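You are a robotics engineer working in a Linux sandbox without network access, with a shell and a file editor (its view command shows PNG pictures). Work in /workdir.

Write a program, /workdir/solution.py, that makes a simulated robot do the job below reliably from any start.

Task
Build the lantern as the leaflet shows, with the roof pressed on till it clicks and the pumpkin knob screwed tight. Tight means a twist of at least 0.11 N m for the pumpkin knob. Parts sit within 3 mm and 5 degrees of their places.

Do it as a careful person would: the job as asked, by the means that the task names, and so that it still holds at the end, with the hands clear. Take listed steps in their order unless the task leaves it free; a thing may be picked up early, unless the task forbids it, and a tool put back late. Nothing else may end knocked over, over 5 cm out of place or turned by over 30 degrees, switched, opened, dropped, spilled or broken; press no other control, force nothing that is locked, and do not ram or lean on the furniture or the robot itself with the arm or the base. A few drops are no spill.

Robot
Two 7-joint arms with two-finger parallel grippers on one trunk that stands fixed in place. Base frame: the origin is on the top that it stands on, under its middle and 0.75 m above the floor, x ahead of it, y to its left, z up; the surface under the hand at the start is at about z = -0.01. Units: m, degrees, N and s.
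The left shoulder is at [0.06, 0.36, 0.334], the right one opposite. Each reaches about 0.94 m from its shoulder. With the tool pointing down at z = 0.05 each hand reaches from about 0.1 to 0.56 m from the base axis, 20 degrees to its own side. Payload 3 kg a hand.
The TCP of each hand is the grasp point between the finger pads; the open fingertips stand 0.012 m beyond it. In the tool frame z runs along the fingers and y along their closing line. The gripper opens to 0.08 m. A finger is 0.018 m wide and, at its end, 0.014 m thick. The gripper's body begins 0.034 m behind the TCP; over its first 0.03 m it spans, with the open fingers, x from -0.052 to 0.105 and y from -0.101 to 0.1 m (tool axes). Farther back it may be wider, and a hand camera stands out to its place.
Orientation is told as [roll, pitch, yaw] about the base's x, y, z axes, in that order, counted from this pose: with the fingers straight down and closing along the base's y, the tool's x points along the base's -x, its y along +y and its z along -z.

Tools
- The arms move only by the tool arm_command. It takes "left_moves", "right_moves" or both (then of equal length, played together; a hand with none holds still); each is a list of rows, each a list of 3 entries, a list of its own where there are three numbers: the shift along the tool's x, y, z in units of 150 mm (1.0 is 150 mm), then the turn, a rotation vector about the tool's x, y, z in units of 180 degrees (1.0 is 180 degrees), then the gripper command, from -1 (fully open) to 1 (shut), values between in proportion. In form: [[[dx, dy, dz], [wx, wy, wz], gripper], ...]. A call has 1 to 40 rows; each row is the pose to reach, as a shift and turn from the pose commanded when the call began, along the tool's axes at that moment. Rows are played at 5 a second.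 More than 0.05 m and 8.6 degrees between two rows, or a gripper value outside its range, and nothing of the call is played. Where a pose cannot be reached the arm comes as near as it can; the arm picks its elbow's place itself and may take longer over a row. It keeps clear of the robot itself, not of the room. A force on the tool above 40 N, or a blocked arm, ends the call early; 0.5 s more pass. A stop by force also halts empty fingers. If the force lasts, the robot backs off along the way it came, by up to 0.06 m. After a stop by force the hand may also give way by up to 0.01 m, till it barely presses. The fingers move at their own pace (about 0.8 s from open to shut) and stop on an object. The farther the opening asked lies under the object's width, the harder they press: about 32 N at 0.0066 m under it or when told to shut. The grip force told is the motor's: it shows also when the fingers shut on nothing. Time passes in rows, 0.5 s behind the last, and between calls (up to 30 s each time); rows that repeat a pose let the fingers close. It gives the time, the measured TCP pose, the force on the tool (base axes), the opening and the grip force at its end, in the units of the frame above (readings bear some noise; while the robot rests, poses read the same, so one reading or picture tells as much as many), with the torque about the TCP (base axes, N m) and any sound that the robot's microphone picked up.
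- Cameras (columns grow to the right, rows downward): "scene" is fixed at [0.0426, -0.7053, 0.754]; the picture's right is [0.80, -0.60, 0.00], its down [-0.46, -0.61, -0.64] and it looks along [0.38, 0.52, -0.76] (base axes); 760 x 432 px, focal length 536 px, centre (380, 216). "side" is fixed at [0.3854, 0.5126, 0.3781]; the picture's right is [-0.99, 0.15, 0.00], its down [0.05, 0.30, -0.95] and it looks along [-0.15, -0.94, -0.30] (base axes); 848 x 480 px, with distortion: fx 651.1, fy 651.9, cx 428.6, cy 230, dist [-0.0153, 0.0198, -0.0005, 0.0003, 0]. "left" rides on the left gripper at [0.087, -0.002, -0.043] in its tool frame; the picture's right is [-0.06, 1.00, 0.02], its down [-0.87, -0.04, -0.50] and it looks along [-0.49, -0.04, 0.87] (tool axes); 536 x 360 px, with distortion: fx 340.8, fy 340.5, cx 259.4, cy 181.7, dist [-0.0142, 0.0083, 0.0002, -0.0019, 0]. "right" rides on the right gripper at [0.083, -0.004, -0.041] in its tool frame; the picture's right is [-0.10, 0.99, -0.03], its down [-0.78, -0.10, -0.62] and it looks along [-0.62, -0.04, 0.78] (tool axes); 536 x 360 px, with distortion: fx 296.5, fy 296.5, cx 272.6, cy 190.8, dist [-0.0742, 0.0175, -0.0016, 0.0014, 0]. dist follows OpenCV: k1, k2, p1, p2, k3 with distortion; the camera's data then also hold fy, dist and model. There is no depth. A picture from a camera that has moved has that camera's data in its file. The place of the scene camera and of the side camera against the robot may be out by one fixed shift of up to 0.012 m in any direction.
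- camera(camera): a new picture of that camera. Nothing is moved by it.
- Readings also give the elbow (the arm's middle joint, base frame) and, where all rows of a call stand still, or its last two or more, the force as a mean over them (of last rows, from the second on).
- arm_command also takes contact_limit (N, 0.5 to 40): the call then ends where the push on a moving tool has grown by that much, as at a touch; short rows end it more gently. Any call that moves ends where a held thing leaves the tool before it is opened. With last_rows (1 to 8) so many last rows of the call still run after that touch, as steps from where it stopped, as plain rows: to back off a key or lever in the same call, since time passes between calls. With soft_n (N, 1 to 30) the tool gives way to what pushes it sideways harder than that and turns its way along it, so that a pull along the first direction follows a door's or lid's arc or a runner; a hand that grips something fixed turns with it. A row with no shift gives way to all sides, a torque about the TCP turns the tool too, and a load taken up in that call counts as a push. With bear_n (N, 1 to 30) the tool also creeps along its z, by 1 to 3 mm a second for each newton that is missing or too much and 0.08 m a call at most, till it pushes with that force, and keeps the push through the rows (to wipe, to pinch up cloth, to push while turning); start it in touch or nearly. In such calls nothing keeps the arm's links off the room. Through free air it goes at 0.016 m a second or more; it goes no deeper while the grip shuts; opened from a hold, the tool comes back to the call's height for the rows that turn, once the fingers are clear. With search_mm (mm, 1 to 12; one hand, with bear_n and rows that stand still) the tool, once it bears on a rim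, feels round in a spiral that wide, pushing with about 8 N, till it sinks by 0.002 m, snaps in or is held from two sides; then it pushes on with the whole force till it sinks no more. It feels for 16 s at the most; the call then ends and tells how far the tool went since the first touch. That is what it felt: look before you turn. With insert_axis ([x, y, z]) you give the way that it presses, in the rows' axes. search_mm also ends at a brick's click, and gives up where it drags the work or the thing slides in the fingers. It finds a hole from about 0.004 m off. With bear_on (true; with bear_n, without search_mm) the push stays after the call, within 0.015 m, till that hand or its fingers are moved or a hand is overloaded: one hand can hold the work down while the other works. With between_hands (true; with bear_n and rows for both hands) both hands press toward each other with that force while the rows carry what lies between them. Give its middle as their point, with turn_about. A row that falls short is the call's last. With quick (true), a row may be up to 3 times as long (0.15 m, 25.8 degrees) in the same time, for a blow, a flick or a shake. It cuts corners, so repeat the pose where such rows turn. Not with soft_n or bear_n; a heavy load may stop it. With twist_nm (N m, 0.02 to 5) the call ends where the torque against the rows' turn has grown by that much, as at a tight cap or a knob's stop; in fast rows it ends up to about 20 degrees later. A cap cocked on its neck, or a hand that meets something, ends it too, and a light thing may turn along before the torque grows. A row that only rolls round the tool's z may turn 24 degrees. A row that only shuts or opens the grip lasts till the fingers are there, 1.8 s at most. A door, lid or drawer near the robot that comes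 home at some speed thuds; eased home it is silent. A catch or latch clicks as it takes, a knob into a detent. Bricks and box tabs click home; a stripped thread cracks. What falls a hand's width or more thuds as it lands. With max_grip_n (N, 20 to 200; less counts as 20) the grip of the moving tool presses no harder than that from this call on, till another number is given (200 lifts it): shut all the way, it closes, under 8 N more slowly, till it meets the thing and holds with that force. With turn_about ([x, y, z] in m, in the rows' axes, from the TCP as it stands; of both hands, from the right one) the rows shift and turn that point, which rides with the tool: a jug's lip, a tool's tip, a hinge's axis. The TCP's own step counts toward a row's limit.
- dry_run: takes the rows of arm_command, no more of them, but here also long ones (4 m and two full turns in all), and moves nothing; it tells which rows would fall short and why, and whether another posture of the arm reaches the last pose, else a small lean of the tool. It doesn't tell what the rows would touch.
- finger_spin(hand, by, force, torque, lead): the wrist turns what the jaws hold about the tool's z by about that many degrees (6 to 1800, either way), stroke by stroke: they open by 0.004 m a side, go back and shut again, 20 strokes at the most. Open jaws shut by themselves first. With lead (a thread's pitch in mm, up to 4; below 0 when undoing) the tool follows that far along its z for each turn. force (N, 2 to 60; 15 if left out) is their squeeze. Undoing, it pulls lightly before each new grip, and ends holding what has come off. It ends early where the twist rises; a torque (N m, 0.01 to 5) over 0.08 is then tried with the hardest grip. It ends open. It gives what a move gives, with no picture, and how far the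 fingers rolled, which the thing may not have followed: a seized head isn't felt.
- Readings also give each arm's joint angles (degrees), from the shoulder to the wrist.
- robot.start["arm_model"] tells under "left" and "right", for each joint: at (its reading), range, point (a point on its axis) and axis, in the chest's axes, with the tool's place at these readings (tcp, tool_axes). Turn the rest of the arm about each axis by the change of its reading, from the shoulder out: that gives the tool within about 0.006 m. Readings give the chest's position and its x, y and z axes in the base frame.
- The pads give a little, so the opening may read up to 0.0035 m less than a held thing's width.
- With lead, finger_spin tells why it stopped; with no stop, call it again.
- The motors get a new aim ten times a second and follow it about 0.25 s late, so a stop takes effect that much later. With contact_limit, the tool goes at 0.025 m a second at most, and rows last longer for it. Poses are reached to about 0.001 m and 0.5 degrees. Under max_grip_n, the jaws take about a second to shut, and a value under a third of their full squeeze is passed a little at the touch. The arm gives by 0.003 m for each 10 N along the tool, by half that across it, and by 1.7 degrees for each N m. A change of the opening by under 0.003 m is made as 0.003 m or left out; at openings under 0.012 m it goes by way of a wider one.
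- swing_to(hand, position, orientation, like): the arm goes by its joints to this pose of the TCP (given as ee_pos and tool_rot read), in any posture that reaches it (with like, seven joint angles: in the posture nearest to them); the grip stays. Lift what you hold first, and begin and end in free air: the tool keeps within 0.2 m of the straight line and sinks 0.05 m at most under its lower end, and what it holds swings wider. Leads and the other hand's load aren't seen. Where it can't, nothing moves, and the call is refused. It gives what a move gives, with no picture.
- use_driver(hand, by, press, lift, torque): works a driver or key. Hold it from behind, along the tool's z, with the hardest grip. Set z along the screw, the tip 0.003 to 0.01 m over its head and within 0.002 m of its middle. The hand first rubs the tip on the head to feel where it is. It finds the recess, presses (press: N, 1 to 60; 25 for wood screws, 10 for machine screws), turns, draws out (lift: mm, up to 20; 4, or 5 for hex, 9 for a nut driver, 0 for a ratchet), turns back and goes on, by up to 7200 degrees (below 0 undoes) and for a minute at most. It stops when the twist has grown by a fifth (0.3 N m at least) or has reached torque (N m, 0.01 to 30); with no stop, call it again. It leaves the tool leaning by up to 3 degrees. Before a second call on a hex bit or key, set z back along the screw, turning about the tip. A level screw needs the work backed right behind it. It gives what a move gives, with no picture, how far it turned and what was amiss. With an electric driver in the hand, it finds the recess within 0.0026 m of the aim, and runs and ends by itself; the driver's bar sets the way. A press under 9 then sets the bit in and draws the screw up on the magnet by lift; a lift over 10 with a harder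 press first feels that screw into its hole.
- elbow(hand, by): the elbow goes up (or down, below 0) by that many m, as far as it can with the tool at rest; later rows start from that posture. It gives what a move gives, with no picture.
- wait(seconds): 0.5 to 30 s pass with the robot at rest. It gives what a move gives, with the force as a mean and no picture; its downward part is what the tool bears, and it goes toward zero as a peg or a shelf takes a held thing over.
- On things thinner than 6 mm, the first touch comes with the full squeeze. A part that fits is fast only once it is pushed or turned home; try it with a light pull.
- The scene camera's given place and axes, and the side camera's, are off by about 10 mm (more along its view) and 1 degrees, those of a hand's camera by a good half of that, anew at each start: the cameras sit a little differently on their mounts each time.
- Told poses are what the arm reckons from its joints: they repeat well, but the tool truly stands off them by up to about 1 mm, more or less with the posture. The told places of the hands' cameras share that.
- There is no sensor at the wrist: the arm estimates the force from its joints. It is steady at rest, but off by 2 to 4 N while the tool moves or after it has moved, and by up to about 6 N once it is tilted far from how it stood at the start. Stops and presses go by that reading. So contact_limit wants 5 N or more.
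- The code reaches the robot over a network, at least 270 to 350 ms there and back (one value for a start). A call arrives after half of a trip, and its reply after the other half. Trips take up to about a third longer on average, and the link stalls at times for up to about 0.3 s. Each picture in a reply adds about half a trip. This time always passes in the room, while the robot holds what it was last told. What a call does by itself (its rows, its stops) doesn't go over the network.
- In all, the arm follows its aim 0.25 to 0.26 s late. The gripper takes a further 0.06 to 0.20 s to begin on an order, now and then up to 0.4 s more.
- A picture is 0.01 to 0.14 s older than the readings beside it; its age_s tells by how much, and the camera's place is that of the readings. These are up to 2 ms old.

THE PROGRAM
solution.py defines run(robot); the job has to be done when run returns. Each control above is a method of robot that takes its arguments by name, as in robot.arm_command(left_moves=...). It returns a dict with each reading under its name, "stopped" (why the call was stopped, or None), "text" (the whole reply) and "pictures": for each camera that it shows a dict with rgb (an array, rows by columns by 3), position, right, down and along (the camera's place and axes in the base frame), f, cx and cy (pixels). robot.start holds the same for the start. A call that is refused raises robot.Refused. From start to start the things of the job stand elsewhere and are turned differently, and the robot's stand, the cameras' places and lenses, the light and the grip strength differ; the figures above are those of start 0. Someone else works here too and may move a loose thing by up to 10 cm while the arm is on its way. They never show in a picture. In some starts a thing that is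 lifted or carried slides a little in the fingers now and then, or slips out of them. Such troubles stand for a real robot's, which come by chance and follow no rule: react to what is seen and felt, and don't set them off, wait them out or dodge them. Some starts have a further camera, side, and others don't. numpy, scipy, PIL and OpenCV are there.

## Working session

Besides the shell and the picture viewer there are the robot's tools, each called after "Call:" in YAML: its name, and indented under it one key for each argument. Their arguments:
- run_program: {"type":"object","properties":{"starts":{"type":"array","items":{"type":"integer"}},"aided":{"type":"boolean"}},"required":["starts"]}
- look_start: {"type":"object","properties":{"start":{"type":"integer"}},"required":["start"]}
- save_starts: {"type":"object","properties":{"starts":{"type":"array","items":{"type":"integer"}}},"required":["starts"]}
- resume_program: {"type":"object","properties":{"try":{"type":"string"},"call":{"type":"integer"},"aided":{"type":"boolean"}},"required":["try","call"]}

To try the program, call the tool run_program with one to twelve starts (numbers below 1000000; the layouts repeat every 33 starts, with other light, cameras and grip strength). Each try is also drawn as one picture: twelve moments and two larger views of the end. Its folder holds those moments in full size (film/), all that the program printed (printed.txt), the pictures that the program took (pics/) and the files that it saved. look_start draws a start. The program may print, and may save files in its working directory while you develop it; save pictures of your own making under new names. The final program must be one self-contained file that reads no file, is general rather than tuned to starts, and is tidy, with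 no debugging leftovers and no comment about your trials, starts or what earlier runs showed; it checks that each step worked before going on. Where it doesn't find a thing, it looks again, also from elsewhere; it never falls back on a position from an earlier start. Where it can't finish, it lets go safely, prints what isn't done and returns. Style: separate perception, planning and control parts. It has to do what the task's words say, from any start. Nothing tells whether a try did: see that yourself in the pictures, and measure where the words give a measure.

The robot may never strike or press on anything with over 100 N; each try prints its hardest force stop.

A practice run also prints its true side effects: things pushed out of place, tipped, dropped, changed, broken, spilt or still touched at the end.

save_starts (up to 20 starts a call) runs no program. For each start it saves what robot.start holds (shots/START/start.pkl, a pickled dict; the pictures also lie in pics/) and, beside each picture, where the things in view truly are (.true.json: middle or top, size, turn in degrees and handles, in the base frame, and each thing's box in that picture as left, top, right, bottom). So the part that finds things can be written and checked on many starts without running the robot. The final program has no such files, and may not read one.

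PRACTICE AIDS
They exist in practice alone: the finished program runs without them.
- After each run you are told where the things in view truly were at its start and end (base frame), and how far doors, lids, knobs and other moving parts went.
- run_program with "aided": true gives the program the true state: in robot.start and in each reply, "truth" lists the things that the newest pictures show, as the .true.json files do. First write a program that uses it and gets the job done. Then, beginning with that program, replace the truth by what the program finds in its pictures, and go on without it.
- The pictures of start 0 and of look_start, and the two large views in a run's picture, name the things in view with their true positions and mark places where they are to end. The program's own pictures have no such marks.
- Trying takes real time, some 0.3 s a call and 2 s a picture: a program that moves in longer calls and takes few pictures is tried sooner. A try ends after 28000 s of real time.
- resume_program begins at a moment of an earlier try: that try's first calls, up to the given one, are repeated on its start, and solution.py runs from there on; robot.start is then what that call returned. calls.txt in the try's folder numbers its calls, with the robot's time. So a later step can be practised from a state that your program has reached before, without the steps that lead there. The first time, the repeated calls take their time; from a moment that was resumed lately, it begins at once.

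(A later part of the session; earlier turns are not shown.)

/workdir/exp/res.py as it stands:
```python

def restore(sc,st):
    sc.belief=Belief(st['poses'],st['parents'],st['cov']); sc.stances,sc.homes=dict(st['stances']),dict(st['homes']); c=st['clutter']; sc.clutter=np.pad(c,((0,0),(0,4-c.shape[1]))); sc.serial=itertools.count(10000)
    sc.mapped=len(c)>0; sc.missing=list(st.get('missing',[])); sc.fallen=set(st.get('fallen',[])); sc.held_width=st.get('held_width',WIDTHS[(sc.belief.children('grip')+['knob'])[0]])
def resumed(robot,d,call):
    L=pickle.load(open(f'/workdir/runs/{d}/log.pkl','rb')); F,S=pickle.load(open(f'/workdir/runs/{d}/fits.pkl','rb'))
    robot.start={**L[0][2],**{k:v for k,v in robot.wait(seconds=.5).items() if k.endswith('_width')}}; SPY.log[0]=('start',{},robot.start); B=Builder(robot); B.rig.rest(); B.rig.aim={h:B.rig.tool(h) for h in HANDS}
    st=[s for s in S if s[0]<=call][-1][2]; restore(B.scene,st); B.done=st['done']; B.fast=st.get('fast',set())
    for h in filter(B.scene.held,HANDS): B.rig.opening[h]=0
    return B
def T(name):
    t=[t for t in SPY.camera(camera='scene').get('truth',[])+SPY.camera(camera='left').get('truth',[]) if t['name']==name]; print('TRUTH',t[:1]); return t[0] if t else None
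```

```bash
cd /workdir && cat src/40_rig.py src/42_mover.py; cat t35.py; grep -n "CONFIRMED\|STILL_THERE" src/*.py | head
```

```text
# ======================================================================================
# CONTROL
# ======================================================================================

class Setback(Exception):
    """A step did not work out; another attempt may."""


class NoWay(Setback):
    """An arm cannot get to where it should go."""


class Rig:
    """The robot's calls, in poses and metres."""

    GIVE = 0.0003  # metres for each newton along the tool

    def __init__(self, robot):
        self.robot, self.reading, self.clicked = robot, robot.start, False
        self.arms = {hand: Arm(hand, robot.start) for hand in HANDS}
        self.aim = {hand: self.tool(hand) for hand in HANDS}
        self.opening = {hand: self.width(hand) for hand in HANDS}

    def tool(self, hand):
        return tool_pose(self.reading, hand)

    def joints(self, hand):
        return self.arms[hand].from_reading(self.reading[hand + "_joint angles"])

    def width(self, hand):
        return self.reading[hand + "_gripper_width"]

    def elbow(self, hand):
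        return np.array(self.reading[hand + "_elbow"])

    def force(self, hand):
        return np.array(self.reading[hand + "_contact_force"])

    def twist(self, hand):
        return self.reading[hand + "_torque"][2]

    def balls(self):
        return np.vstack([TRUNK] + [rows for hand, arm in self.arms.items()
                                   for rows in (arm.foot, arm.balls(self.joints(hand), arm.gripper(self.width(hand))))])

    def rest(self, seconds=0.5):
        self.reading = self.robot.wait(seconds=seconds)

    def picture(self, hand):
        return self.robot.camera(camera=hand)["pictures"][hand]

    def _rows(self, hand, poses, step, hold):
        here, axes = self.aim[hand], self.aim[hand][:3, :3]
        rows, last, grip = [], np.zeros(6), float(np.clip(1 - self.opening[hand] / 0.04, -1, 1))
        for target in poses:
            move = np.append((target[:3, 3] - here[:3, 3]) @ axes, rot_log(axes.T @ target[:3, :3]))
            count = max(np.linalg.norm((move - last)[:3]) / step, np.linalg.norm((move - last)[3:]) / (8 * DEG))
            rows += list(np.linspace(last, move, int(count) + 2)[1:])
            last = move
        return {hand + "_moves": [[(row[:3] / 0.15).tolist(), (row[3:] / np.pi).tolist(), grip]
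                                  for row in rows + [last] * hold]}

    def _call(self, control, **arguments):
        try:
            return control(**arguments)
        except self.robot.Refused as refusal:
            raise Setback(f"the robot refused: {refusal}") from None

    def can_go(self, hand, *poses):
        reply = self._call(self.robot.dry_run, **self._rows(hand, poses, 0.02, 0))
        return not any("fall short" in key for key in reply)

    def go(self, hand, *poses, step=0.012, hold=1, **options):
        """Moves the tool in straight lines through the poses. Returns why it stopped early, if it did."""
        self.reading = self._call(self.robot.arm_command, **self._rows(hand, poses, step, hold), **options)
        self.clicked |= any(sound in str(self.reading.get("heard")) for sound in ("snap", "click"))
        stopped = self.reading["stopped"] or next((key for key in self.reading if "out of reach" in key), None)
        self.aim[hand] = self.tool(hand) if stopped else poses[-1]
        return stopped

    def grip(self, hand, opening):
        self.opening[hand] = opening
        self.go(hand, self.aim[hand])

    def swing(self, hand, stops):
        """Moves the joints straight through the postures. Returns the posture that it could not pass, if any."""
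        arm, path = self.arms[hand], [self.joints(hand)]
        for stop in stops:
            path += list(np.linspace(path[-1], stop, int(abs(stop - path[-1])[:6].max() / (70 * DEG)) + 2)[1:])
        for last, q in zip(path, path[1:]):
            tool = arm.tool(q)
            angles = Rotation.from_matrix(tool[:3, :3] @ TOOL_DOWN).as_euler("xyz", degrees=True)
            try:
                self.reading = self.robot.swing_to(hand=hand, position=tool[:3, 3].tolist(),
                                                   orientation=angles.tolist(), like=arm.to_reading(q).tolist())
            except self.robot.Refused:
                return (last + q) / 2
            self.aim[hand] = self.tool(hand)
            if self.reading["stopped"]:
                raise Setback(f"a swing fell short: {self.reading['stopped']}")
            if gap(self.tool(hand), tool)[0] > 0.01 or abs(self.joints(hand) - q)[[1, 3, 5]].max() > 12 * DEG:
                return (last + q) / 2
            self.aim[hand] = tool
        return None


class Mover:
    """Brings the arms from posture to posture, clear of the things and of each other."""

    def __init__(self, rig, scene, planner):
        self.rig, self.scene, self.planner = rig, scene, planner
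        self.rng = np.random.default_rng(0)

    def note(self, hand):
        self.scene.stand(hand, self.rig.joints(hand), self.rig.tool(hand))

    def space(self, hand, wary=False):
        for side in filter(self.scene.held, HANDS):
            self.note(side)
        return self.planner.space(hand, self.rig.width(hand), self.rig.joints(other(hand)), wary=wary)

    def draw_back(self, hand):
        """Takes the hand up or back in a straight line, if that gives it more room."""
        rig, space, here = self.rig, self.space(hand), self.rig.aim[hand]
        slanted = turn(2, np.arange(8) * np.pi / 4) @ unit(np.array([1.0, 0, 1]))
        ways, lengths = np.vstack([UP, unit(UP - here[:3, 2]), -here[:3, 2], slanted]), np.arange(13) * 0.01
        tools = shifted(here, ways[:, None] * lengths[:, None]).reshape(-1, 4, 4)
        q, reached = space.arm.follow(np.tile(rig.joints(hand), (len(tools), 1)), tools)
        room = space.swing_room(q).reshape(len(ways), -1)
        fine = (reached & (space.arm.margin(q) > DEG) & (q[:, 3] < -30 * DEG)).reshape(room.shape)
        fine = np.cumprod(fine & (room > min(room[0, 0] - 0.004, 0.01)), axis=1) > 0
        merit = np.minimum(room, 0.03) - 0.02 * lengths
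        merit[-len(slanted):] -= 0.008
        best = np.where(fine, merit, -1).argmax()
        if best % len(lengths) and "left the" in (rig.go(hand, tools[best], hold=0) or ""):
            raise Setback(f"the {hand} hand has lost its load")

    def _route(self, hand, goal, avoided):
        """A way for the arm. Even where it works with less caution, it swings clear of doubtful places if it can."""
        space, task = self.space(hand), (self.rig.joints(hand), goal, self.rng, avoided)
        return self.scene.caution < 1 and space.route(*task, self.space(hand, True)) or space.route(*task)

    def _swing(self, hand, goal):
        rig, avoided = self.rig, []
        while abs(goal - rig.joints(hand)).max() > DEG:
            self.draw_back(hand)
            route = self._route(hand, goal, avoided) if len(avoided) < 3 else None
            if route is None:
                return False
            avoided.append(rig.swing(hand, route))
            if avoided[-1] is None:
                break
        return True

    def park(self, hand, other_postures):
        """Rests the arm where it leaves room for these postures of the other."""
        parks = self.planner.resting_postures(hand, self.rig.joints(hand), other_postures)
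        return any(self._swing(hand, q) for q in parks[self.space(hand).swing_room(parks) > 0.015][:3])

    def travel(self, hand, postures):
        """Swings to the first of the postures, with the other arm clear of them all."""
        rig, neighbour = self.rig, other(hand)
        for attempt in range(3):
            if attempt == 2:
                self.park(hand, np.vstack([rig.joints(neighbour), self.planner.parks[neighbour]]))
            if attempt:
                clear = self.park(neighbour, np.vstack([postures, rig.joints(hand)]))
            else:
                clear = self.planner.room_between(hand, postures, rig.joints(neighbour)[None])[0] > 0.06
            if clear and self._swing(hand, postures[0]):
                return
        self.planner.refused[hand] += list(rig.arms[hand].tool(postures[[0, -1]]))
        raise NoWay(f"the {hand} arm finds no way")

    def visit(self, hand, postures):
        """Swings to the first of the postures to which there is a way, while the other arm stays."""
        return any(self._swing(hand, q) for q in postures)


class Watcher:
    """Points the hands' cameras at things and passes the pictures on to the scene."""

    def __init__(self, mover):
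        self.mover, self.rig, self.scene, self.planner = mover, mover.rig, mover.scene, mover.planner
        self.phases = itertools.count()

    def views(self, *hands):
        rig, views = self.rig, []
        rig.rest()
        for hand in hands:
            picture, bracket = rig.picture(hand), rig.arms[hand].bracket
            stance = self.scene.stand(hand, rig.joints(hand), camera_pose(picture) @ inverse(bracket))
            views.append(View(picture, hand, stance, bracket, rig.balls(), self.scene.belief.places()))
        return views

    def look(self, hands, *names):
        """Measures the parts afresh. Returns those that are not where they should be."""
        views = self.views(*hands)
        self.scene.age()
        return self.scene.update(views, names)

    def sweep(self):
        """Pictures of the whole table from above."""
        views, phase = [], next(self.phases)
        for hand, order in (("right", 1), ("left", -1)):
            if not self.scene.held(hand):
                tools = survey_poses(self.rig.arms[hand], phase)[::order, None]
                costs, postures = self.planner.space(hand, 0.08).reach(tools)
                for track in postures[np.isfinite(costs)]:
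                    with suppress(NoWay):
                        self.mover.travel(hand, track)
                        views += self.views(hand)
        return views

    def survey(self):
        """Finds all that is missing and maps what else stands on the table."""
        scene, views = self.scene, self.sweep()
        needed = [name for name in scene.belief.children("table") if name != "holder" or scene.belief.children(name)]
        for name in scene.update(views, needed):
            scene.miss(name)
        for name in list(scene.missing):
            scene.search(views, name)
        if scene.missing:
            scene.fallen |= set(scene.missing) & set(SEATS) & set(scene.homes)
            raise Setback("not found: " + ", ".join(scene.missing))
        scene.update(views, [])
        bodies = np.vstack([TRUNK] + [balls for arm in self.rig.arms.values()
                                     for balls in (arm.foot, np.insert(arm.plate - 0.01 * UP, 3, 0, axis=1))])
        if not any(map(scene.held, HANDS)):
            scene.clutter, scene.mapped = map_clutter(scene.belief, views, bodies, self.mover.rng), True
        scene.age()

    def aim(self, hand, targets, distance, wish, other_postures=()):
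        """Brings the hand's camera to where it sees the targets; the other arm stays. Tells whether it could."""
        others = np.array([*other_postures, self.rig.joints(other(hand))])
        return self.mover.visit(hand, self.planner.viewpoints(hand, self.rig.joints(hand), others, targets, distance, wish))

    def circle(self, name, distance):
        """Searches round a thing's last place, from above and from the sides. Tells whether it was found."""
        scene, rig, views, used = self.scene, self.rig, [], [-UP]
        last = apply(scene.belief.place(name), SHAPES[name].middle)
        targets = last + turn(2, np.arange(4) * np.pi / 2) @ (1, 0, 0.4) * 0.14 * distance
        hands = sorted((hand for hand in HANDS if not scene.held(hand)),
                       key=lambda hand: np.linalg.norm(rig.tool(hand)[:3, 3] - last))

        def wish(outward):
            return 6 * (1 - outward[:, 2]) + 6 * ramp((outward @ np.transpose(used)).max(1), 0.8, 1)

        for hand in (hands[0], hands[0], hands[-1], hands[-1]):
            self.mover.park(other(hand), rig.joints(hand)[None])
            if self.aim(hand, targets, distance, wish):
                views += self.views(hand)
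                used.append(unit(scene.belief.camera(views[-1])[:3, 3] - last))
                if len(views) > 1 and scene.search(views, name):
                    return True
        return False

    def relocate(self, name):
        """Finds a thing again that has moved. One that may have fallen over gets a closer look too."""
        scene = self.scene
        for thorough in (False, True):
            if thorough or not self.circle(name, 0.36):
                scene.miss(name)
                self.survey()
            if name not in scene.fallen or self.circle(name, 0.16 + SHAPES[name].radius):
                break
        if name not in PANES and lean_of(scene.belief.place(name)) < 3 * DEG:
            scene.fallen.discard(name)


"""in-hand estimate against the truth"""
from t5lib import *
import glob
for d in sorted(sum((glob.glob('runs/%03d_*'%int(a)) for a in sys.argv[1:]),[])):
    L=pickle.load(open(d+'/log.pkl','rb')); F,S=pickle.load(open(d+'/fits.pkl','rb')); out=[]; last={}; F=list({f[0]:f for f in F}.values()); prev=None
    for n,poses,parents,vs in F:
        held=[k for k,v in parents.items() if v=='grip']
        if not held: prev=None; continue
        name=held[0]; T=[t for k in range(n-len(vs)+1,n+1) if isinstance(L[k][2],dict) for t in L[k][2].get('truth') or [] if t['name']==TN[name]]
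        if not T: continue
        b=Belief(poses,parents,np.zeros((6*len(poses),)*2)); e=(np.array(T[0]['centre'])-apply(b.place(name),SHAPES[name].middle))/MM
        loc=apply(inverse(b.place(parents['grip'])),T[0]['centre'])-apply(poses[name],SHAPES[name].middle); loc/=MM
        if np.linalg.norm(e)>3 or np.linalg.norm(loc-(0 if prev is None else prev))>3: out.append('%s@%d v%d slid%s err%.0f t%.0f'%(name[:3],n,len(vs),loc.round().astype(int).tolist(),np.linalg.norm(e),T[0]['tilt']))
        prev=loc
    if out: print(d[5:],' | '.join(out)[:700].replace(', ',','))
src/24_search.py:9:CONFIRMED, STILL_THERE = 0.55, 0.42  # shares of an outline: to find a part, and to keep it
src/24_search.py:128:    return belief if share > CONFIRMED else None
src/25_fallen.py:109:            if share > STILL_THERE and -0.008 < foot < (0.025 if name == "knob" else TALLEST):
src/28_scene.py:110:            doubtful = [part for part in dict.fromkeys(sought) if support(tally[part]) < CONFIRMED]
src/28_scene.py:114:        confirmed = [part for part, share in shares.items() if share > STILL_THERE]
```

```bash
cd /workdir && cat t5lib.py | head -60; cat t26.py; ls runs | tail -15; python3 t35.py 41 | cut -c1-500
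```

```text
import lib; from lib import *
ON_TABLE=play("frame","table",pose()); exec(open("/workdir/exp/res.py").read())
def truth_scene(n):
    S=pickle.load(open(f'shots/{n}/start.pkl','rb')); T=truth(n); D={t['name']:t for t in T}
    sc=Scene(); z=D['lantern frame']['foot_top_z'][0]; b=sc.belief; b.poses['table']=pose((0,0,z))
    for k,v in TN.items():
        if v in D: b.put(k,'table',upright(*D[v]['centre'][:2],.007*(k in PANES),D[v]['yaw']*DEG),ON_TABLE)
    pp=np.array([b.poses[k][:3,3] for k in PANES]); b.put('holder','table',upright(*pp.mean(0)[:2],0,yaw_of(b.poses['green pane'])),ON_TABLE)
    for k in PANES:
        l=inverse(b.poses['holder'])@b.poses[k]; b.put(k,'holder',min(HOLDER_SLOTS,key=lambda s:abs(s[1,3]-l[1,3])),ON_TABLE)
    sc.homes={k:b.place(k)[:3,3] for k in b.children('table')}
    P=[]
    for t in T:
        if t['name'] in TN.values(): continue
        s=np.array(t['size'])/2; X=upright(*t['centre'][:2],z,t['yaw']*DEG)
        if 'leaflet' in t['name']: P.append(apply(X,[(x,-.0965-.004+h*.577,h) for x in np.arange(-.215,.215,.008) for h in np.arange(0,.28,.007)]))
        else: P.append(apply(X,block(0,(-s[0],s[0]),(-s[1],s[1]),(0,min(.165,2*(t['foot_top_z'][1]-z)))).skin(.008)))
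    sc.clutter=np.pad(np.vstack(P),((0,0),(0,1))); sc.mapped=True; sc.missing=[]
    return Planner({h:Arm(h,S) for h in HANDS},sc)
def desc(m):
    return '%s%.1f'%(m.hand[0].upper(),m.cost)+''.join(' %s%.0f'%(k,v) for k,v,e in(('t',np.arcsin(m.grasp[2,0])/DEG,1),('r',np.arcsin(m.grasp[2,1])/DEG,1),('s',m.grasp[0,3]/MM,9),('q',np.ndim(m.postures) and m.postures[-1,4]/DEG,30)) if abs(v)>e)
def seat(name,first=0):
    if name in PANES: return pose(rot=turn(2,(first-list(PANES).index(name))*np.pi/2))@pose((0,SLOT,FLOOR))
    return pose((0,0,{'candle':FLOOR,'roof':ROOF_SEAT,'knob':ROOF_SEAT+BOSS_TOP}[name]))
def state_scene(s,k=-1):
    d=rundir(str(s)); F,S=pickle.load(open(d+'/fits.pkl','rb')); st=[x for x in S if len(x[2]['clutter'])][k][2]; sc=Scene(); restore(sc,st)
    sc.serial=itertools.count(10000); S0=pickle.load(open(d+'/log.pkl','rb'))[0][2]
    return Planner({h:Arm(h,S0) for h in HANDS},sc)
def any_scene(a): return state_scene(a[1:],0 if a[0]=='f' else -1) if a[0] in 'sf' else truth_scene(int(a))
_any=any_scene
def any_scene(a):
    if a[0]!='r': return _any(a)
    d=rundir(a[1:]); F,S=pickle.load(open(d+'/fits.pkl','rb'))
    pl=state_scene(a[1:]) if S else truth_scene(int(a[1:])); P,faces,T=pickle.load(open(f'/tmp/raw{a[1:]}.pkl','rb')); z=pl.scene.level()
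    P=P[P[:,2]>.015]; t=T['limb holder']; X=upright(*t['centre'][:2],z,t['yaw']*DEG)
    arms=[apply(X,[(x,y,.08+(x+.01)*1.7*(x>-.01)) for x in np.arange(-.03,.025,.003)]) for y in (-.005,.005,.039,.049)]
    P=np.vstack([P]+arms); pl.scene.clutter=np.pad(np.vstack([faces]+[P+np.outer(P[:,2]-z,UP)*s for s in(-.6,-.4,-.2,0)]),((0,0),(0,1))); return pl
"""t26.py RUN:NAME : dense look at the feasible grasps"""
from t5lib import *
def step_scene(r,name,k=0):
    d=rundir(r); F,S=pickle.load(open(d+'/fits.pkl','rb')); st=[x for x in S if len(x[2]['clutter']) and x[1]==name][k][2]; sc=Scene(); restore(sc,st)
    S0=pickle.load(open(d+'/log.pkl','rb'))[0][2]; return Planner({h:Arm(h,S0) for h in HANDS},sc)
if __name__=='__main__':
  r,name=sys.argv[1].split(':'); pl=step_scene(r,name); sc=pl.scene; rng=np.random.default_rng(0); src=sc.place(name); N=60000
  x,tilt,roll,back,spin=rng.uniform(-5,5,N),rng.uniform(-75,75,N),rng.uniform(-10,10,N)*(name=='knob'),rng.uniform(2,8,N),rng.uniform(0,2*np.pi,N)
  z=np.full(N,13.) if name=='knob' else rng.uniform(15,50,N)
  holds=pose(rot=turn(2,spin))@holds_at(x,z,tilt,roll,back)
  for c in (1,0):
    sc.caution=c; t=time.time(); m=pl.retrieve(name); sp=pl.space('right',opening_for(WIDTHS[name]),without=[name]); t1=time.time()-t
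    g=np.concatenate([outside(carried(h,sp.guard),sp.keep_out) for h in np.array_split(src@holds,20)]); ok=np.flatnonzero(g>.001); hr=sp.hand_room(src@holds[ok]); ok2=ok[hr>.002]; hr=hr[hr>.002]
    cost,P=pl._picks('right',sp,name,src,holds[ok2[:1500]]) if len(ok2) else (np.zeros(0),0)
    print(r,name,'lv %.0f'%(sc.level()/MM),'caution',c,'now',m and desc(m),'%.0fs'%t1,'guard',len(ok),'hand',len(ok2),'reach',np.isfinite(cost).sum())
    for k in np.argsort(cost)[:min(2,np.isfinite(cost).sum())]: i=ok2[k]; print('   cost %.1f x %.0f z %.0f tilt %.0f roll %.0f back %.0f room %.1f guard %.1f'%(cost[k],x[i],z[i],tilt[i],roll[i],back[i],hr[k]/MM,g[i]/MM),(P[k,-1]/DEG).round())
038_start4
039_start6
040_start6
041_start115
041_start119
041_start142
041_start43
041_start49
041_start53
041_start6
041_start70
041_start72
041_start76
041_start82
041_start86
041_start115 can@103 v2 slid[1,0,0] err10 t0
041_start43 yel@212 v2 slid[-1,1,3] err1 t0
041_start49 can@95 v2 slid[2,0,3] err1 t3 | can@123 v2 slid[3,0,4] err13 t1 | can@139 v2 slid[4,0,5] err8 t0 | can@143 v2 slid[4,0,5] err12 t0 | can@147 v2 slid[3,0,6] err12 t1 | can@178 v2 slid[3,0,5] err13 t1 | yel@205 v2 slid[-1,0,12] err1 t0 | gre@301 v1 slid[1,0,2] err3 t0 | gre@307 v1 slid[1,0,2] err3 t1 | gre@310 v1 slid[0,0,2] err3 t2 | gre@313 v1 slid[1,0,2] err3 t2 | gre@316 v1 slid[0,0,2] err4 t2 | roo@555 v2 slid[-1,0,3] err1 t1
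041_start53 can@115 v2 slid[-1,0,-1] err4 t0 | ora@350 v2 slid[-6,0,19] err22 t0 | ora@360 v2 slid[-2,1,18] err23 t7 | ora@368 v2 slid[2,0,16] err24 t8 | ora@377 v1 slid[3,0,16] err12 t89 | ora@382 v1 slid[4,0,17] err8 t89 | ora@386 v1 slid[4,0,17] err7 t89 | ora@398 v1 slid[-1,0,-7] err5 t94 | ora@420 v2 slid[2,0,2] err0 t1 | roo@493 v1 slid[-1,-1,3] err1 t0
041_start6 yel@167 v2 slid[3,0,2] err1 t0 | roo@393 v2 slid[0,1,7] err1 t1
041_start76 pur@261 v2 slid[0,0,11] err1 t0
041_start86 can@115 v2 slid[-1,0,1] err4 t0
```

```bash
cd /workdir && ./seg 41_53 335 360 'xxx' | cut -c1-260
```

```text
#336 camera left cpu 89
update frame=21/41~20 holder=158/163~1 *orange=100/111~5
#337 go L [0.1963 -0.0718 0.0693] [-0.1 10.1 -103.2] q [ 76 18 -2 140 -8 32 -23] F [0.1 -0.7 0.0] 0.02 g 0.026 0.1
#338 go L [0.1962 -0.0718 0.0694] [-0.1 10.1 -103.2] q [ 76 18 -2 140 -8 32 -23] F [0.0 -0.7 0.2] 0.01 g 0.0031 35.5
#339 go L [0.1931 -0.0827 0.1535] [-0.1 10.1 -103.2] q [ 75 7 0 138 -7 44 -24] F [2.8 -0.6 -0.6] 0.14 g 0.0017 35.8
STEP orange pane at 339 cpu 89
#340 sw R [0.324 -0.6739 0.9052] [0.0 -39.8 -50.0] q [-51 -10 1 49 0 100 0] dq 1 F [-0.6 0.1 0.7] -0.26 g 0.0801 0.0
#341 sw R [0.4706 -0.359 0.905] [-0.1 -39.8 -0.1] q [ -4 -10 3 49 1 101 0] dq 4 F [-1.5 -0.1 -3.1] -0.09 g 0.0801 0.1
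#342 sw L [0.2034 -0.167 0.1988] [-6.7 6.3 -76.8] q [ 68 13 5 122 7 52 -8] dq 1 F [0.3 -1.5 -0.5] 0.08 g 0.0017 35.3
#343 sw L [0.2714 -0.1935 0.2056] [6.2 10.4 -50.3] q [ 71 22 -1 106 -2 64 20] dq 2 F [0.7 -1.7 0.6] 0.23 g 0.0017 36.4
#344 sw L [0.3071 -0.3085 0.1871] [0.0 10.2 -11.0] q [65 41 4 78 6 66 54] dq 1 F [1.8 -0.4 -1.0] 0.15 g 0.0017 36.6
#345 dry_run left {}
#346 sw R [0.5074 -0.5262 0.5996] [-6.1 -13.9 50.3] q [ -4 -19 -16 102 6 86 -70] dq 1 F [0.6 -0.7 0.4] -0.01 g 0.0801 0.0
#347 sw R [0.3335 -0.4986 0.259] [-3.7 -33.7 101.2] q [ -3 -28 -37 154 10 72 -139] dq 1 F [0.9 -2.2 1.9] 0.24 g 0.0801 0.1
#349 camera left cpu 90
#350 camera right cpu 90
update *frame=148/205~38+74/117~42 holder=30/30~0+8/10~1 roof=113/113~0+54/54~0 candle=33/42~8+21/44~7 yellow=23/52~29+3/8~0 purple=25/25~0+2/6~0 green=32/48~3+15/21~6 *orange=36/87~16+30/76~11
update *frame=148/204~37+76/118~41 holder=30/30~0+8/10~1 roof=113/113~0+54/54~0 candle=34/42~7+21/44~7 yellow=23/52~29+3/8~0 purple=25/25~0+2/6~0 green=32/49~4+15/21~6 *orange=36/89~17+29/76~11
misfit orange pane [[-2.79 0.14 -27.92] [-2.62 0.99 -28.08] [-2.69 0.57 -28.0] [-2.72 0.57 -28.0]]
#351 go L [0.3072 -0.308 0.1689] [-0.2 10.4 -10.4] q [64 42 4 79 7 64 54] F [0.2 -1.9 0.1] 0.1 g 0.0017 35.7 {'stopped': "stopped in row 10 (left hand): the force on the tool changed by as much as was asked; the commanded pose now
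#352 go L [0.3071 -0.308 0.1843] [-0.2 10.4 -10.4] q [64 41 4 79 7 66 54] F [-0.4 -0.7 -0.5] -0.01 g 0.0017 36.5
Setback: the orange pane met something on the way to its seat
STEP orange pane at 352 cpu 91
#353 sw R [0.4912 -0.3598 0.5392] [0.2 -4.9 0.0] q [ -1 -25 1 115 1 85 0] dq 1 F [1.0 0.1 -0.6] -0.2 g 0.0801 0.2
#354 go L [0.3072 -0.3077 0.1947] [-0.3 10.3 -10.4] q [64 40 4 79 7 66 55] F [-0.5 -1.3 -0.8] -0.09 g 0.0017 35.2
#355 sw L [0.3043 -0.3085 0.1843] [0.2 10.1 -10.3] q [65 41 4 79 6 66 55] dq 1 F [0.2 -0.3 -0.7] 0.03 g 0.0017 36.3
#356 dry_run left {}
#357 sw R [0.3338 -0.4984 0.2586] [-3.3 -33.7 101.4] q [ -2 -28 -38 154 10 72 -138] dq 1 F [0.6 0.3 0.2] 0.14 g 0.0801 0.1
#359 camera left cpu 92
#360 camera right cpu 92
update *frame=149/208~39+82/120~37 holder=29/30~0+6/12~6 roof=112/112~0+54/54~0 candle=32/42~9+20/44~6 yellow=23/54~31+3/8~0 purple=24/24~0+4/7~0 green=36/47~2+16/20~4 *orange=35/86~25+31/75~9
update *frame=150/208~38+81/119~38 holder=29/30~0+6/12~6 roof=113/113~0+54/54~0 candle=32/42~9+20/44~6 yellow=23/54~31+3/8~0 purple=24/24~0+4/7~0 green=36/47~2+16/20~4 *orange=32/87~27+32/75~9
misfit orange pane [[4.92 -0.32 -32.94] [5.37 -0.6 -23.61] [5.14 -0.46 -28.28] [5.15 -0.46 -28.28]]
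```

```bash
cd /workdir && cat exp/res.py; cat lib.py; cat ov.py; sed -n 1,114p src/20_view.py
```

```text
def restore(sc,st):
    sc.belief=Belief(st['poses'],st['parents'],st['cov']); sc.stances,sc.homes=dict(st['stances']),dict(st['homes']); c=st['clutter']; sc.clutter=np.pad(c,((0,0),(0,4-c.shape[1]))); sc.serial=itertools.count(10000)
    sc.mapped=len(c)>0; sc.missing=list(st.get('missing',[])); sc.fallen=set(st.get('fallen',[])); sc.held_width=st.get('held_width',WIDTHS[(sc.belief.children('grip')+['knob'])[0]])
def resumed(robot,d,call):
    L=pickle.load(open(f'/workdir/runs/{d}/log.pkl','rb')); F,S=pickle.load(open(f'/workdir/runs/{d}/fits.pkl','rb'))
    robot.start={**L[0][2],**{k:v for k,v in robot.wait(seconds=.5).items() if k.endswith('_width')}}; SPY.log[0]=('start',{},robot.start); B=Builder(robot); B.rig.rest(); B.rig.aim={h:B.rig.tool(h) for h in HANDS}
    st=[s for s in S if s[0]<=call][-1][2]; restore(B.scene,st); B.done=st['done']; B.fast=st.get('fast',set())
    for h in filter(B.scene.held,HANDS): B.rig.opening[h]=0
    return B
def T(name):
    t=[t for t in SPY.camera(camera='scene').get('truth',[])+SPY.camera(camera='left').get('truth',[]) if t['name']==name]; print('TRUTH',t[:1]); return t[0] if t else None
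import os; os.environ['OMP_NUM_THREADS']='1'; os.environ['OPENBLAS_NUM_THREADS']='1'
import glob,pickle,sys,time
for f in sorted(glob.glob('/workdir/src/*.py')): exec(compile(open(f).read(),f,'exec'))
from mont import mont
from lay import truth
np.set_printoptions(suppress=True,linewidth=220,precision=4)
def load(run):
    L=pickle.load(open(glob.glob(f'/workdir/runs/{int(run):03d}_*')[0]+'/log.pkl','rb'))
    for n,k,r in L:
        if isinstance(r,dict):
            for p in (r.get('pictures') or {}).values():
                if p['rgb'].ndim==1: p['rgb']=cv2.imdecode(p['rgb'],1)
    return L
def startno(run): return int(glob.glob(f'/workdir/runs/{int(run):03d}_*')[0].split('start')[1])
def load(run):
    d=run if '/' in str(run) else sorted(glob.glob(f'/workdir/runs/*{run}'))[-1]
    L=pickle.load(open(d+'/log.pkl','rb'))
    for n,k,r in L:
        if isinstance(r,dict):
            for p in (r.get('pictures') or {}).values():
                if p['rgb'].ndim==1: p['rgb']=cv2.imdecode(p['rgb'],1)
    return L
TN={'frame':'lantern frame','roof':'lantern roof','candle':'battery candle','knob':'pumpkin knob','holder':'pane holder',**{k:k for k in PANES}}
class Fake:
    def __init__(s,st): s.start=st
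def views_of(L,limit=99):
    rig=Rig(Fake(L[0][2])); sc=Scene(); V=[]; T={}
    for n,k,r in L[1:]:
        if not isinstance(r,dict): continue
        if 'left_ee_pos' in r: rig.reading=r
        if n=='camera':
            for t in r.get('truth') or []: T.setdefault(t['name'],t)
            h=k['camera']; p=r['pictures'][h]; B=rig.arms[h].bracket; V.append(View(p,h,sc.stand(h,rig.joints(h),camera_pose(p)@inverse(B)),B,rig.balls(),{}))
            if len(V)>=limit: break
    return rig,sc,V,T
def draw(b,v,names=None,s=2):
    im=cv2.resize((v.light**(1/2.2)*150).clip(0,255).astype(np.uint8)[...,::-1],None,fx=s,fy=s,interpolation=cv2.INTER_CUBIC)
    for n in names or b.parts():
        if not in_view(b,v,n): continue
        o=visible_outline(b,v,n)
        if not len(o[0]): continue
        r,w,_,_=edge_terms(b,v,n,o,2)
        for a,x,c in zip(v.project(b.camera(v),apply(b.place(n),o[0]))[0],r,w): cv2.circle(im,tuple((a*s+(s-1)/2).round().astype(int)),1,(0,255,0) if abs(x)<1.2 and c>.15 else (0,0,255),-1)
    return im
DEBUG=lambda *a: None
def rundir(run): return run if '/' in run else sorted(glob.glob(f'/workdir/runs/*_start{run}'))[-1]
def looks(d,every=1):
    """(call, belief, view, truth) for all looks of a run"""
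    L=load(d); F,S=pickle.load(open(d+'/fits.pkl','rb')); rig=Rig(Fake(L[0][2])); F={f[0]:f for f in F}
    for n,f in list(F.items())[::every]:
        if len(f[3])>2: continue
        b=Belief(f[1],f[2],np.zeros((6*len(f[1]),)*2))
        for j,(h,st) in enumerate(f[3]):
            k=n-len(f[3])+1+j; rig.reading=[r for c,_,r in L[:k] if isinstance(r,dict) and 'left_ee_pos' in r][-1]
            yield k,b,View(L[k][2]['pictures'][h],h,st,rig.arms[h].bracket,rig.balls(),b.places()),L[k][2].get('truth')
def rundir(run):
    if '/' in run: return run
    if '_' in run: return glob.glob('/workdir/runs/%03d_start%s'%(int(run.split('_')[0]),run.split('_')[1]))[0]
    return [d for d in sorted(glob.glob(f'/workdir/runs/*_start{run}')) if os.path.exists(d+'/fits.pkl') and 'find frame' in open(d+'/printed.txt').read(15000)][-1]
"""ov.py RUN n1 n2 ... : overlays of the last fit at call n (or raw picture)"""
from lib import *
os.system("rm -f v/a.png")
run=sys.argv[1]; d=rundir(run); L=load(d); F,S=pickle.load(open(d+'/fits.pkl','rb')); ims=[]
rig=Rig(Fake(L[0][2]))
for n in map(int,sys.argv[2:]):
    f=[f for f in F if f[0]>=n]; 
    if not f or f[0][0]>n+3:
        while L[n][0]!='camera': n+=1
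        im=cv2.resize(list(L[n][2]['pictures'].values())[0]['rgb'][...,::-1],None,fx=2,fy=2); cv2.putText(im,str(n),(3,22),0,.8,(0,255,255),2); ims.append(im); continue
    n=f[0][0]; f=[x for x in f if x[0]==n][-1]; b=Belief(f[1],f[2],np.zeros((6*len(f[1]),)*2))
    for j,(h,st) in enumerate(f[3]):
        k=n-len(f[3])+1+j; rig.reading=[r for c,_,r in L[:k] if isinstance(r,dict) and 'left_ee_pos' in r][-1]
        v=View(L[k][2]['pictures'][h],h,st,rig.arms[h].bracket,rig.balls(),b.places()); im=draw(b,v); cv2.putText(im,f'{k} {h}',(3,22),0,.8,(0,255,255),2); ims.append(im)
mont(ims,'v/a.png',2 if len(ims)<7 else 3,900 if len(ims)<7 else 620)
# ======================================================================================
# PERCEPTION
# ======================================================================================

# colour: (hue, hue tolerance, least saturation, most saturation)
HUES = {ORANGE: (19, 13, 0.62, 2), YELLOW: (47, 13, 0.45, 2), GREEN: (100, 32, 0.38, 2),
        PURPLE: (275, 32, 0.33, 2), CREAM: (50, 30, 0.095, 0.33), GOLD: (42, 22, 0.45, 2),
        WOOD: (27, 15, 0.33, 0.85), VIVID: (0, 360, 0.33, 2)}
GAMMA = 2.2


def likeness(colour, rgb):
    """How much each value, balanced on the table top, looks like the colour: from 0 to 1."""
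    hsv = cv2.cvtColor(np.asarray(rgb, np.float32).reshape(1, -1, 3), cv2.COLOR_RGB2HSV)
    hue, saturation, value = np.moveaxis(hsv.reshape(rgb.shape), -1, 0)
    if colour in (BLACK, GLOSSY):
        return ramp(value, 0.9, 0.45) * ramp(saturation * value, 0.2, 0.1)
    if colour == STEEL:
        return ramp(value, 0.35, 0.9) * ramp(saturation, 0.35, 0.2)
    middle, tolerance, least, most = HUES[colour]
    return (ramp(abs(wrap(hue - middle, 360)), 1.25 * tolerance, 0.75 * tolerance)
            * ramp(saturation, 0.7 * least, 1.2 * least)
            * ramp(saturation, 1.15 * most, 0.9 * most) * ramp(value, 0.1, 0.22))


def likenesses(colours, rgb):
    """The same with one colour for each row."""
    like = np.zeros(rgb.shape[:-1])
    for colour in np.unique(colours):
        like[colours == colour] = likeness(colour, rgb[colours == colour])
    return like


def sample(image, pixels, how=cv2.INTER_LINEAR):
    """The image's values at an array of (column, row) pairs."""
    flat = np.asarray(pixels, np.float32).reshape(-1, 2)
    grid = np.pad(flat, ((0, -len(flat) % 256 or 256), (0, 0))).reshape(-1, 256, 2)
    values = cv2.remap(image, grid, None, how, borderMode=cv2.BORDER_REPLICATE)
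    return values.reshape((-1,) + image.shape[2:])[:len(flat)].reshape(pixels.shape[:-1] + image.shape[2:])


class View:
    """A picture of a hand's camera, undistorted and balanced so that the table top is (1, 1, 1)."""

    COARSE = 4

    def __init__(self, picture, hand, stance, bracket, robot_balls, places):
        told = camera_pose(picture)
        self.hand, self.stance, self.bracket = hand, stance, bracket
        self.lens = np.array([[picture["f"], 0, picture["cx"] - 0.5],
                              [0, picture.get("fy", picture["f"]), picture["cy"] - 0.5], [0, 0, 1]])
        self.height, self.width = picture["rgb"].shape[:2]
        maps = cv2.initUndistortRectifyMap(self.lens, np.asarray(picture.get("dist", np.zeros(5)), float),
                                           None, self.lens, (self.width, self.height), cv2.CV_32FC1)
        raw = cv2.remap(np.asarray(picture["rgb"], np.uint8), *maps, cv2.INTER_CUBIC,
                        borderMode=cv2.BORDER_REPLICATE)
        pixels = self.grid(self.COARSE)
        self.robot_depth = ball_depth(robot_balls, told[:3, 3], unit(self.rays(told, pixels))).astype(np.float32)
        spots, bare = self.on_level(told, pixels, 0.0), np.isinf(self.robot_depth)
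        for name, place in places.items():
            bare[bare] = ~SHAPES[name].hides(apply(inverse(place), told[:3, 3]), apply(inverse(place), spots[bare]))
        white = self._table_colour(sample(cv2.blur(raw, (3, 3)), pixels).astype(np.float32), spots, bare)
        self.light = cv2.GaussianBlur((raw / white) ** GAMMA, (0, 0), 0.6)

    @staticmethod
    def _table_colour(colours, spots, bare):
        top = colours.max(-1)
        grey = bare & (np.ptp(colours, axis=-1) < 0.3 * top) & (top > 0.55 * np.percentile(top, 80))
        table = grey & (abs(spots[..., 0] - 0.22) < 0.2) & (abs(spots[..., 1]) < 0.9)
        chosen = next(m for m in (table, grey, top >= 0) if m.sum() > 150)
        return np.median(colours[chosen], axis=0).clip(10)

    def grid(self, step):
        return np.stack(np.meshgrid(np.arange(0, self.width, step), np.arange(0, self.height, step)), -1)

    def colours(self, pixels):
        return sample(self.light, pixels) ** (1 / GAMMA)

    def project(self, camera, points):
        """Pixels of the points, and whether they lie in the picture with no robot in the way."""
        local = (points - camera[:3, 3]) @ camera[:3, :3]
        pixels = local[..., :2] / np.maximum(local[..., 2:], 0.01) * np.diag(self.lens)[:2] + self.lens[:2, 2]
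        free = sample(self.robot_depth, pixels / self.COARSE, cv2.INTER_NEAREST) > np.linalg.norm(local, axis=-1)
        return pixels, (free & (local[..., 2] > 0.02) & (pixels > 3).all(-1)
                        & (pixels < (self.width - 4, self.height - 4)).all(-1))

    def rays(self, camera, pixels):
        plane = (pixels - self.lens[:2, 2]) / np.diag(self.lens)[:2]
        return plane @ camera[:3, :2].T + camera[:3, 2]

    def on_level(self, camera, pixels, z):
        rays = self.rays(camera, pixels)
        return camera[:3, 3] + rays * (z - camera[2, 3]) / np.minimum(rays[..., 2:], -0.01)

    def borders(self, pixels, normals, colours, reach):
        """Looks along each normal for the border of a colour: (offset, confidence, whether the colour is inside)."""
        steps = np.arange(-reach - 3, reach + 3.1, 0.5)
        line = pixels[:, None] + steps[:, None] * normals[:, None]
        across = (normals[:, ::-1] * (1.2, -1.2))[:, None]
        profile = sample(self.light, np.stack([line - across, line, line + across])).mean(0)
        like = likenesses(colours, profile ** (1 / GAMMA))
        profile[colours == ORANGE] *= (0.3, 1, 1.5)  # on orange, red changes as much with the shading
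        slope = np.linalg.norm(profile[:, 6:-4] - profile[:, 4:-6], axis=2)
        before, here, after = slope[:, :-2], slope[:, 1:-1], slope[:, 2:]
        faint = 0.01 + 0.1 * np.linalg.norm(profile[:, 6:-6], axis=2)
        contrast = np.maximum(like[:, 1:-11], like[:, 3:-9]) - np.minimum(like[:, 9:-3], like[:, 11:-1])
        contrast = np.maximum(contrast, 0.3 * ramp(here / faint, 1, 2.5) * (colours == GLOSSY)[:, None])
        strength = ramp(contrast, 0.05, 0.5) * here / (here + faint) * ((here >= before) & (here > after))
        best = (strength * np.exp(-0.7 * (steps[6:-6] / reach) ** 2)).argmax(1)
        before, here, after, strength = (x[np.arange(len(best)), best] for x in (before, here, after, strength))
        fine = 0.25 * (after - before) / np.maximum(2 * here - before - after, 1e-6)
        return steps[6:-6][best] + fine.clip(-0.5, 0.5), strength, like[:, 2 * reach] > 0.5
```

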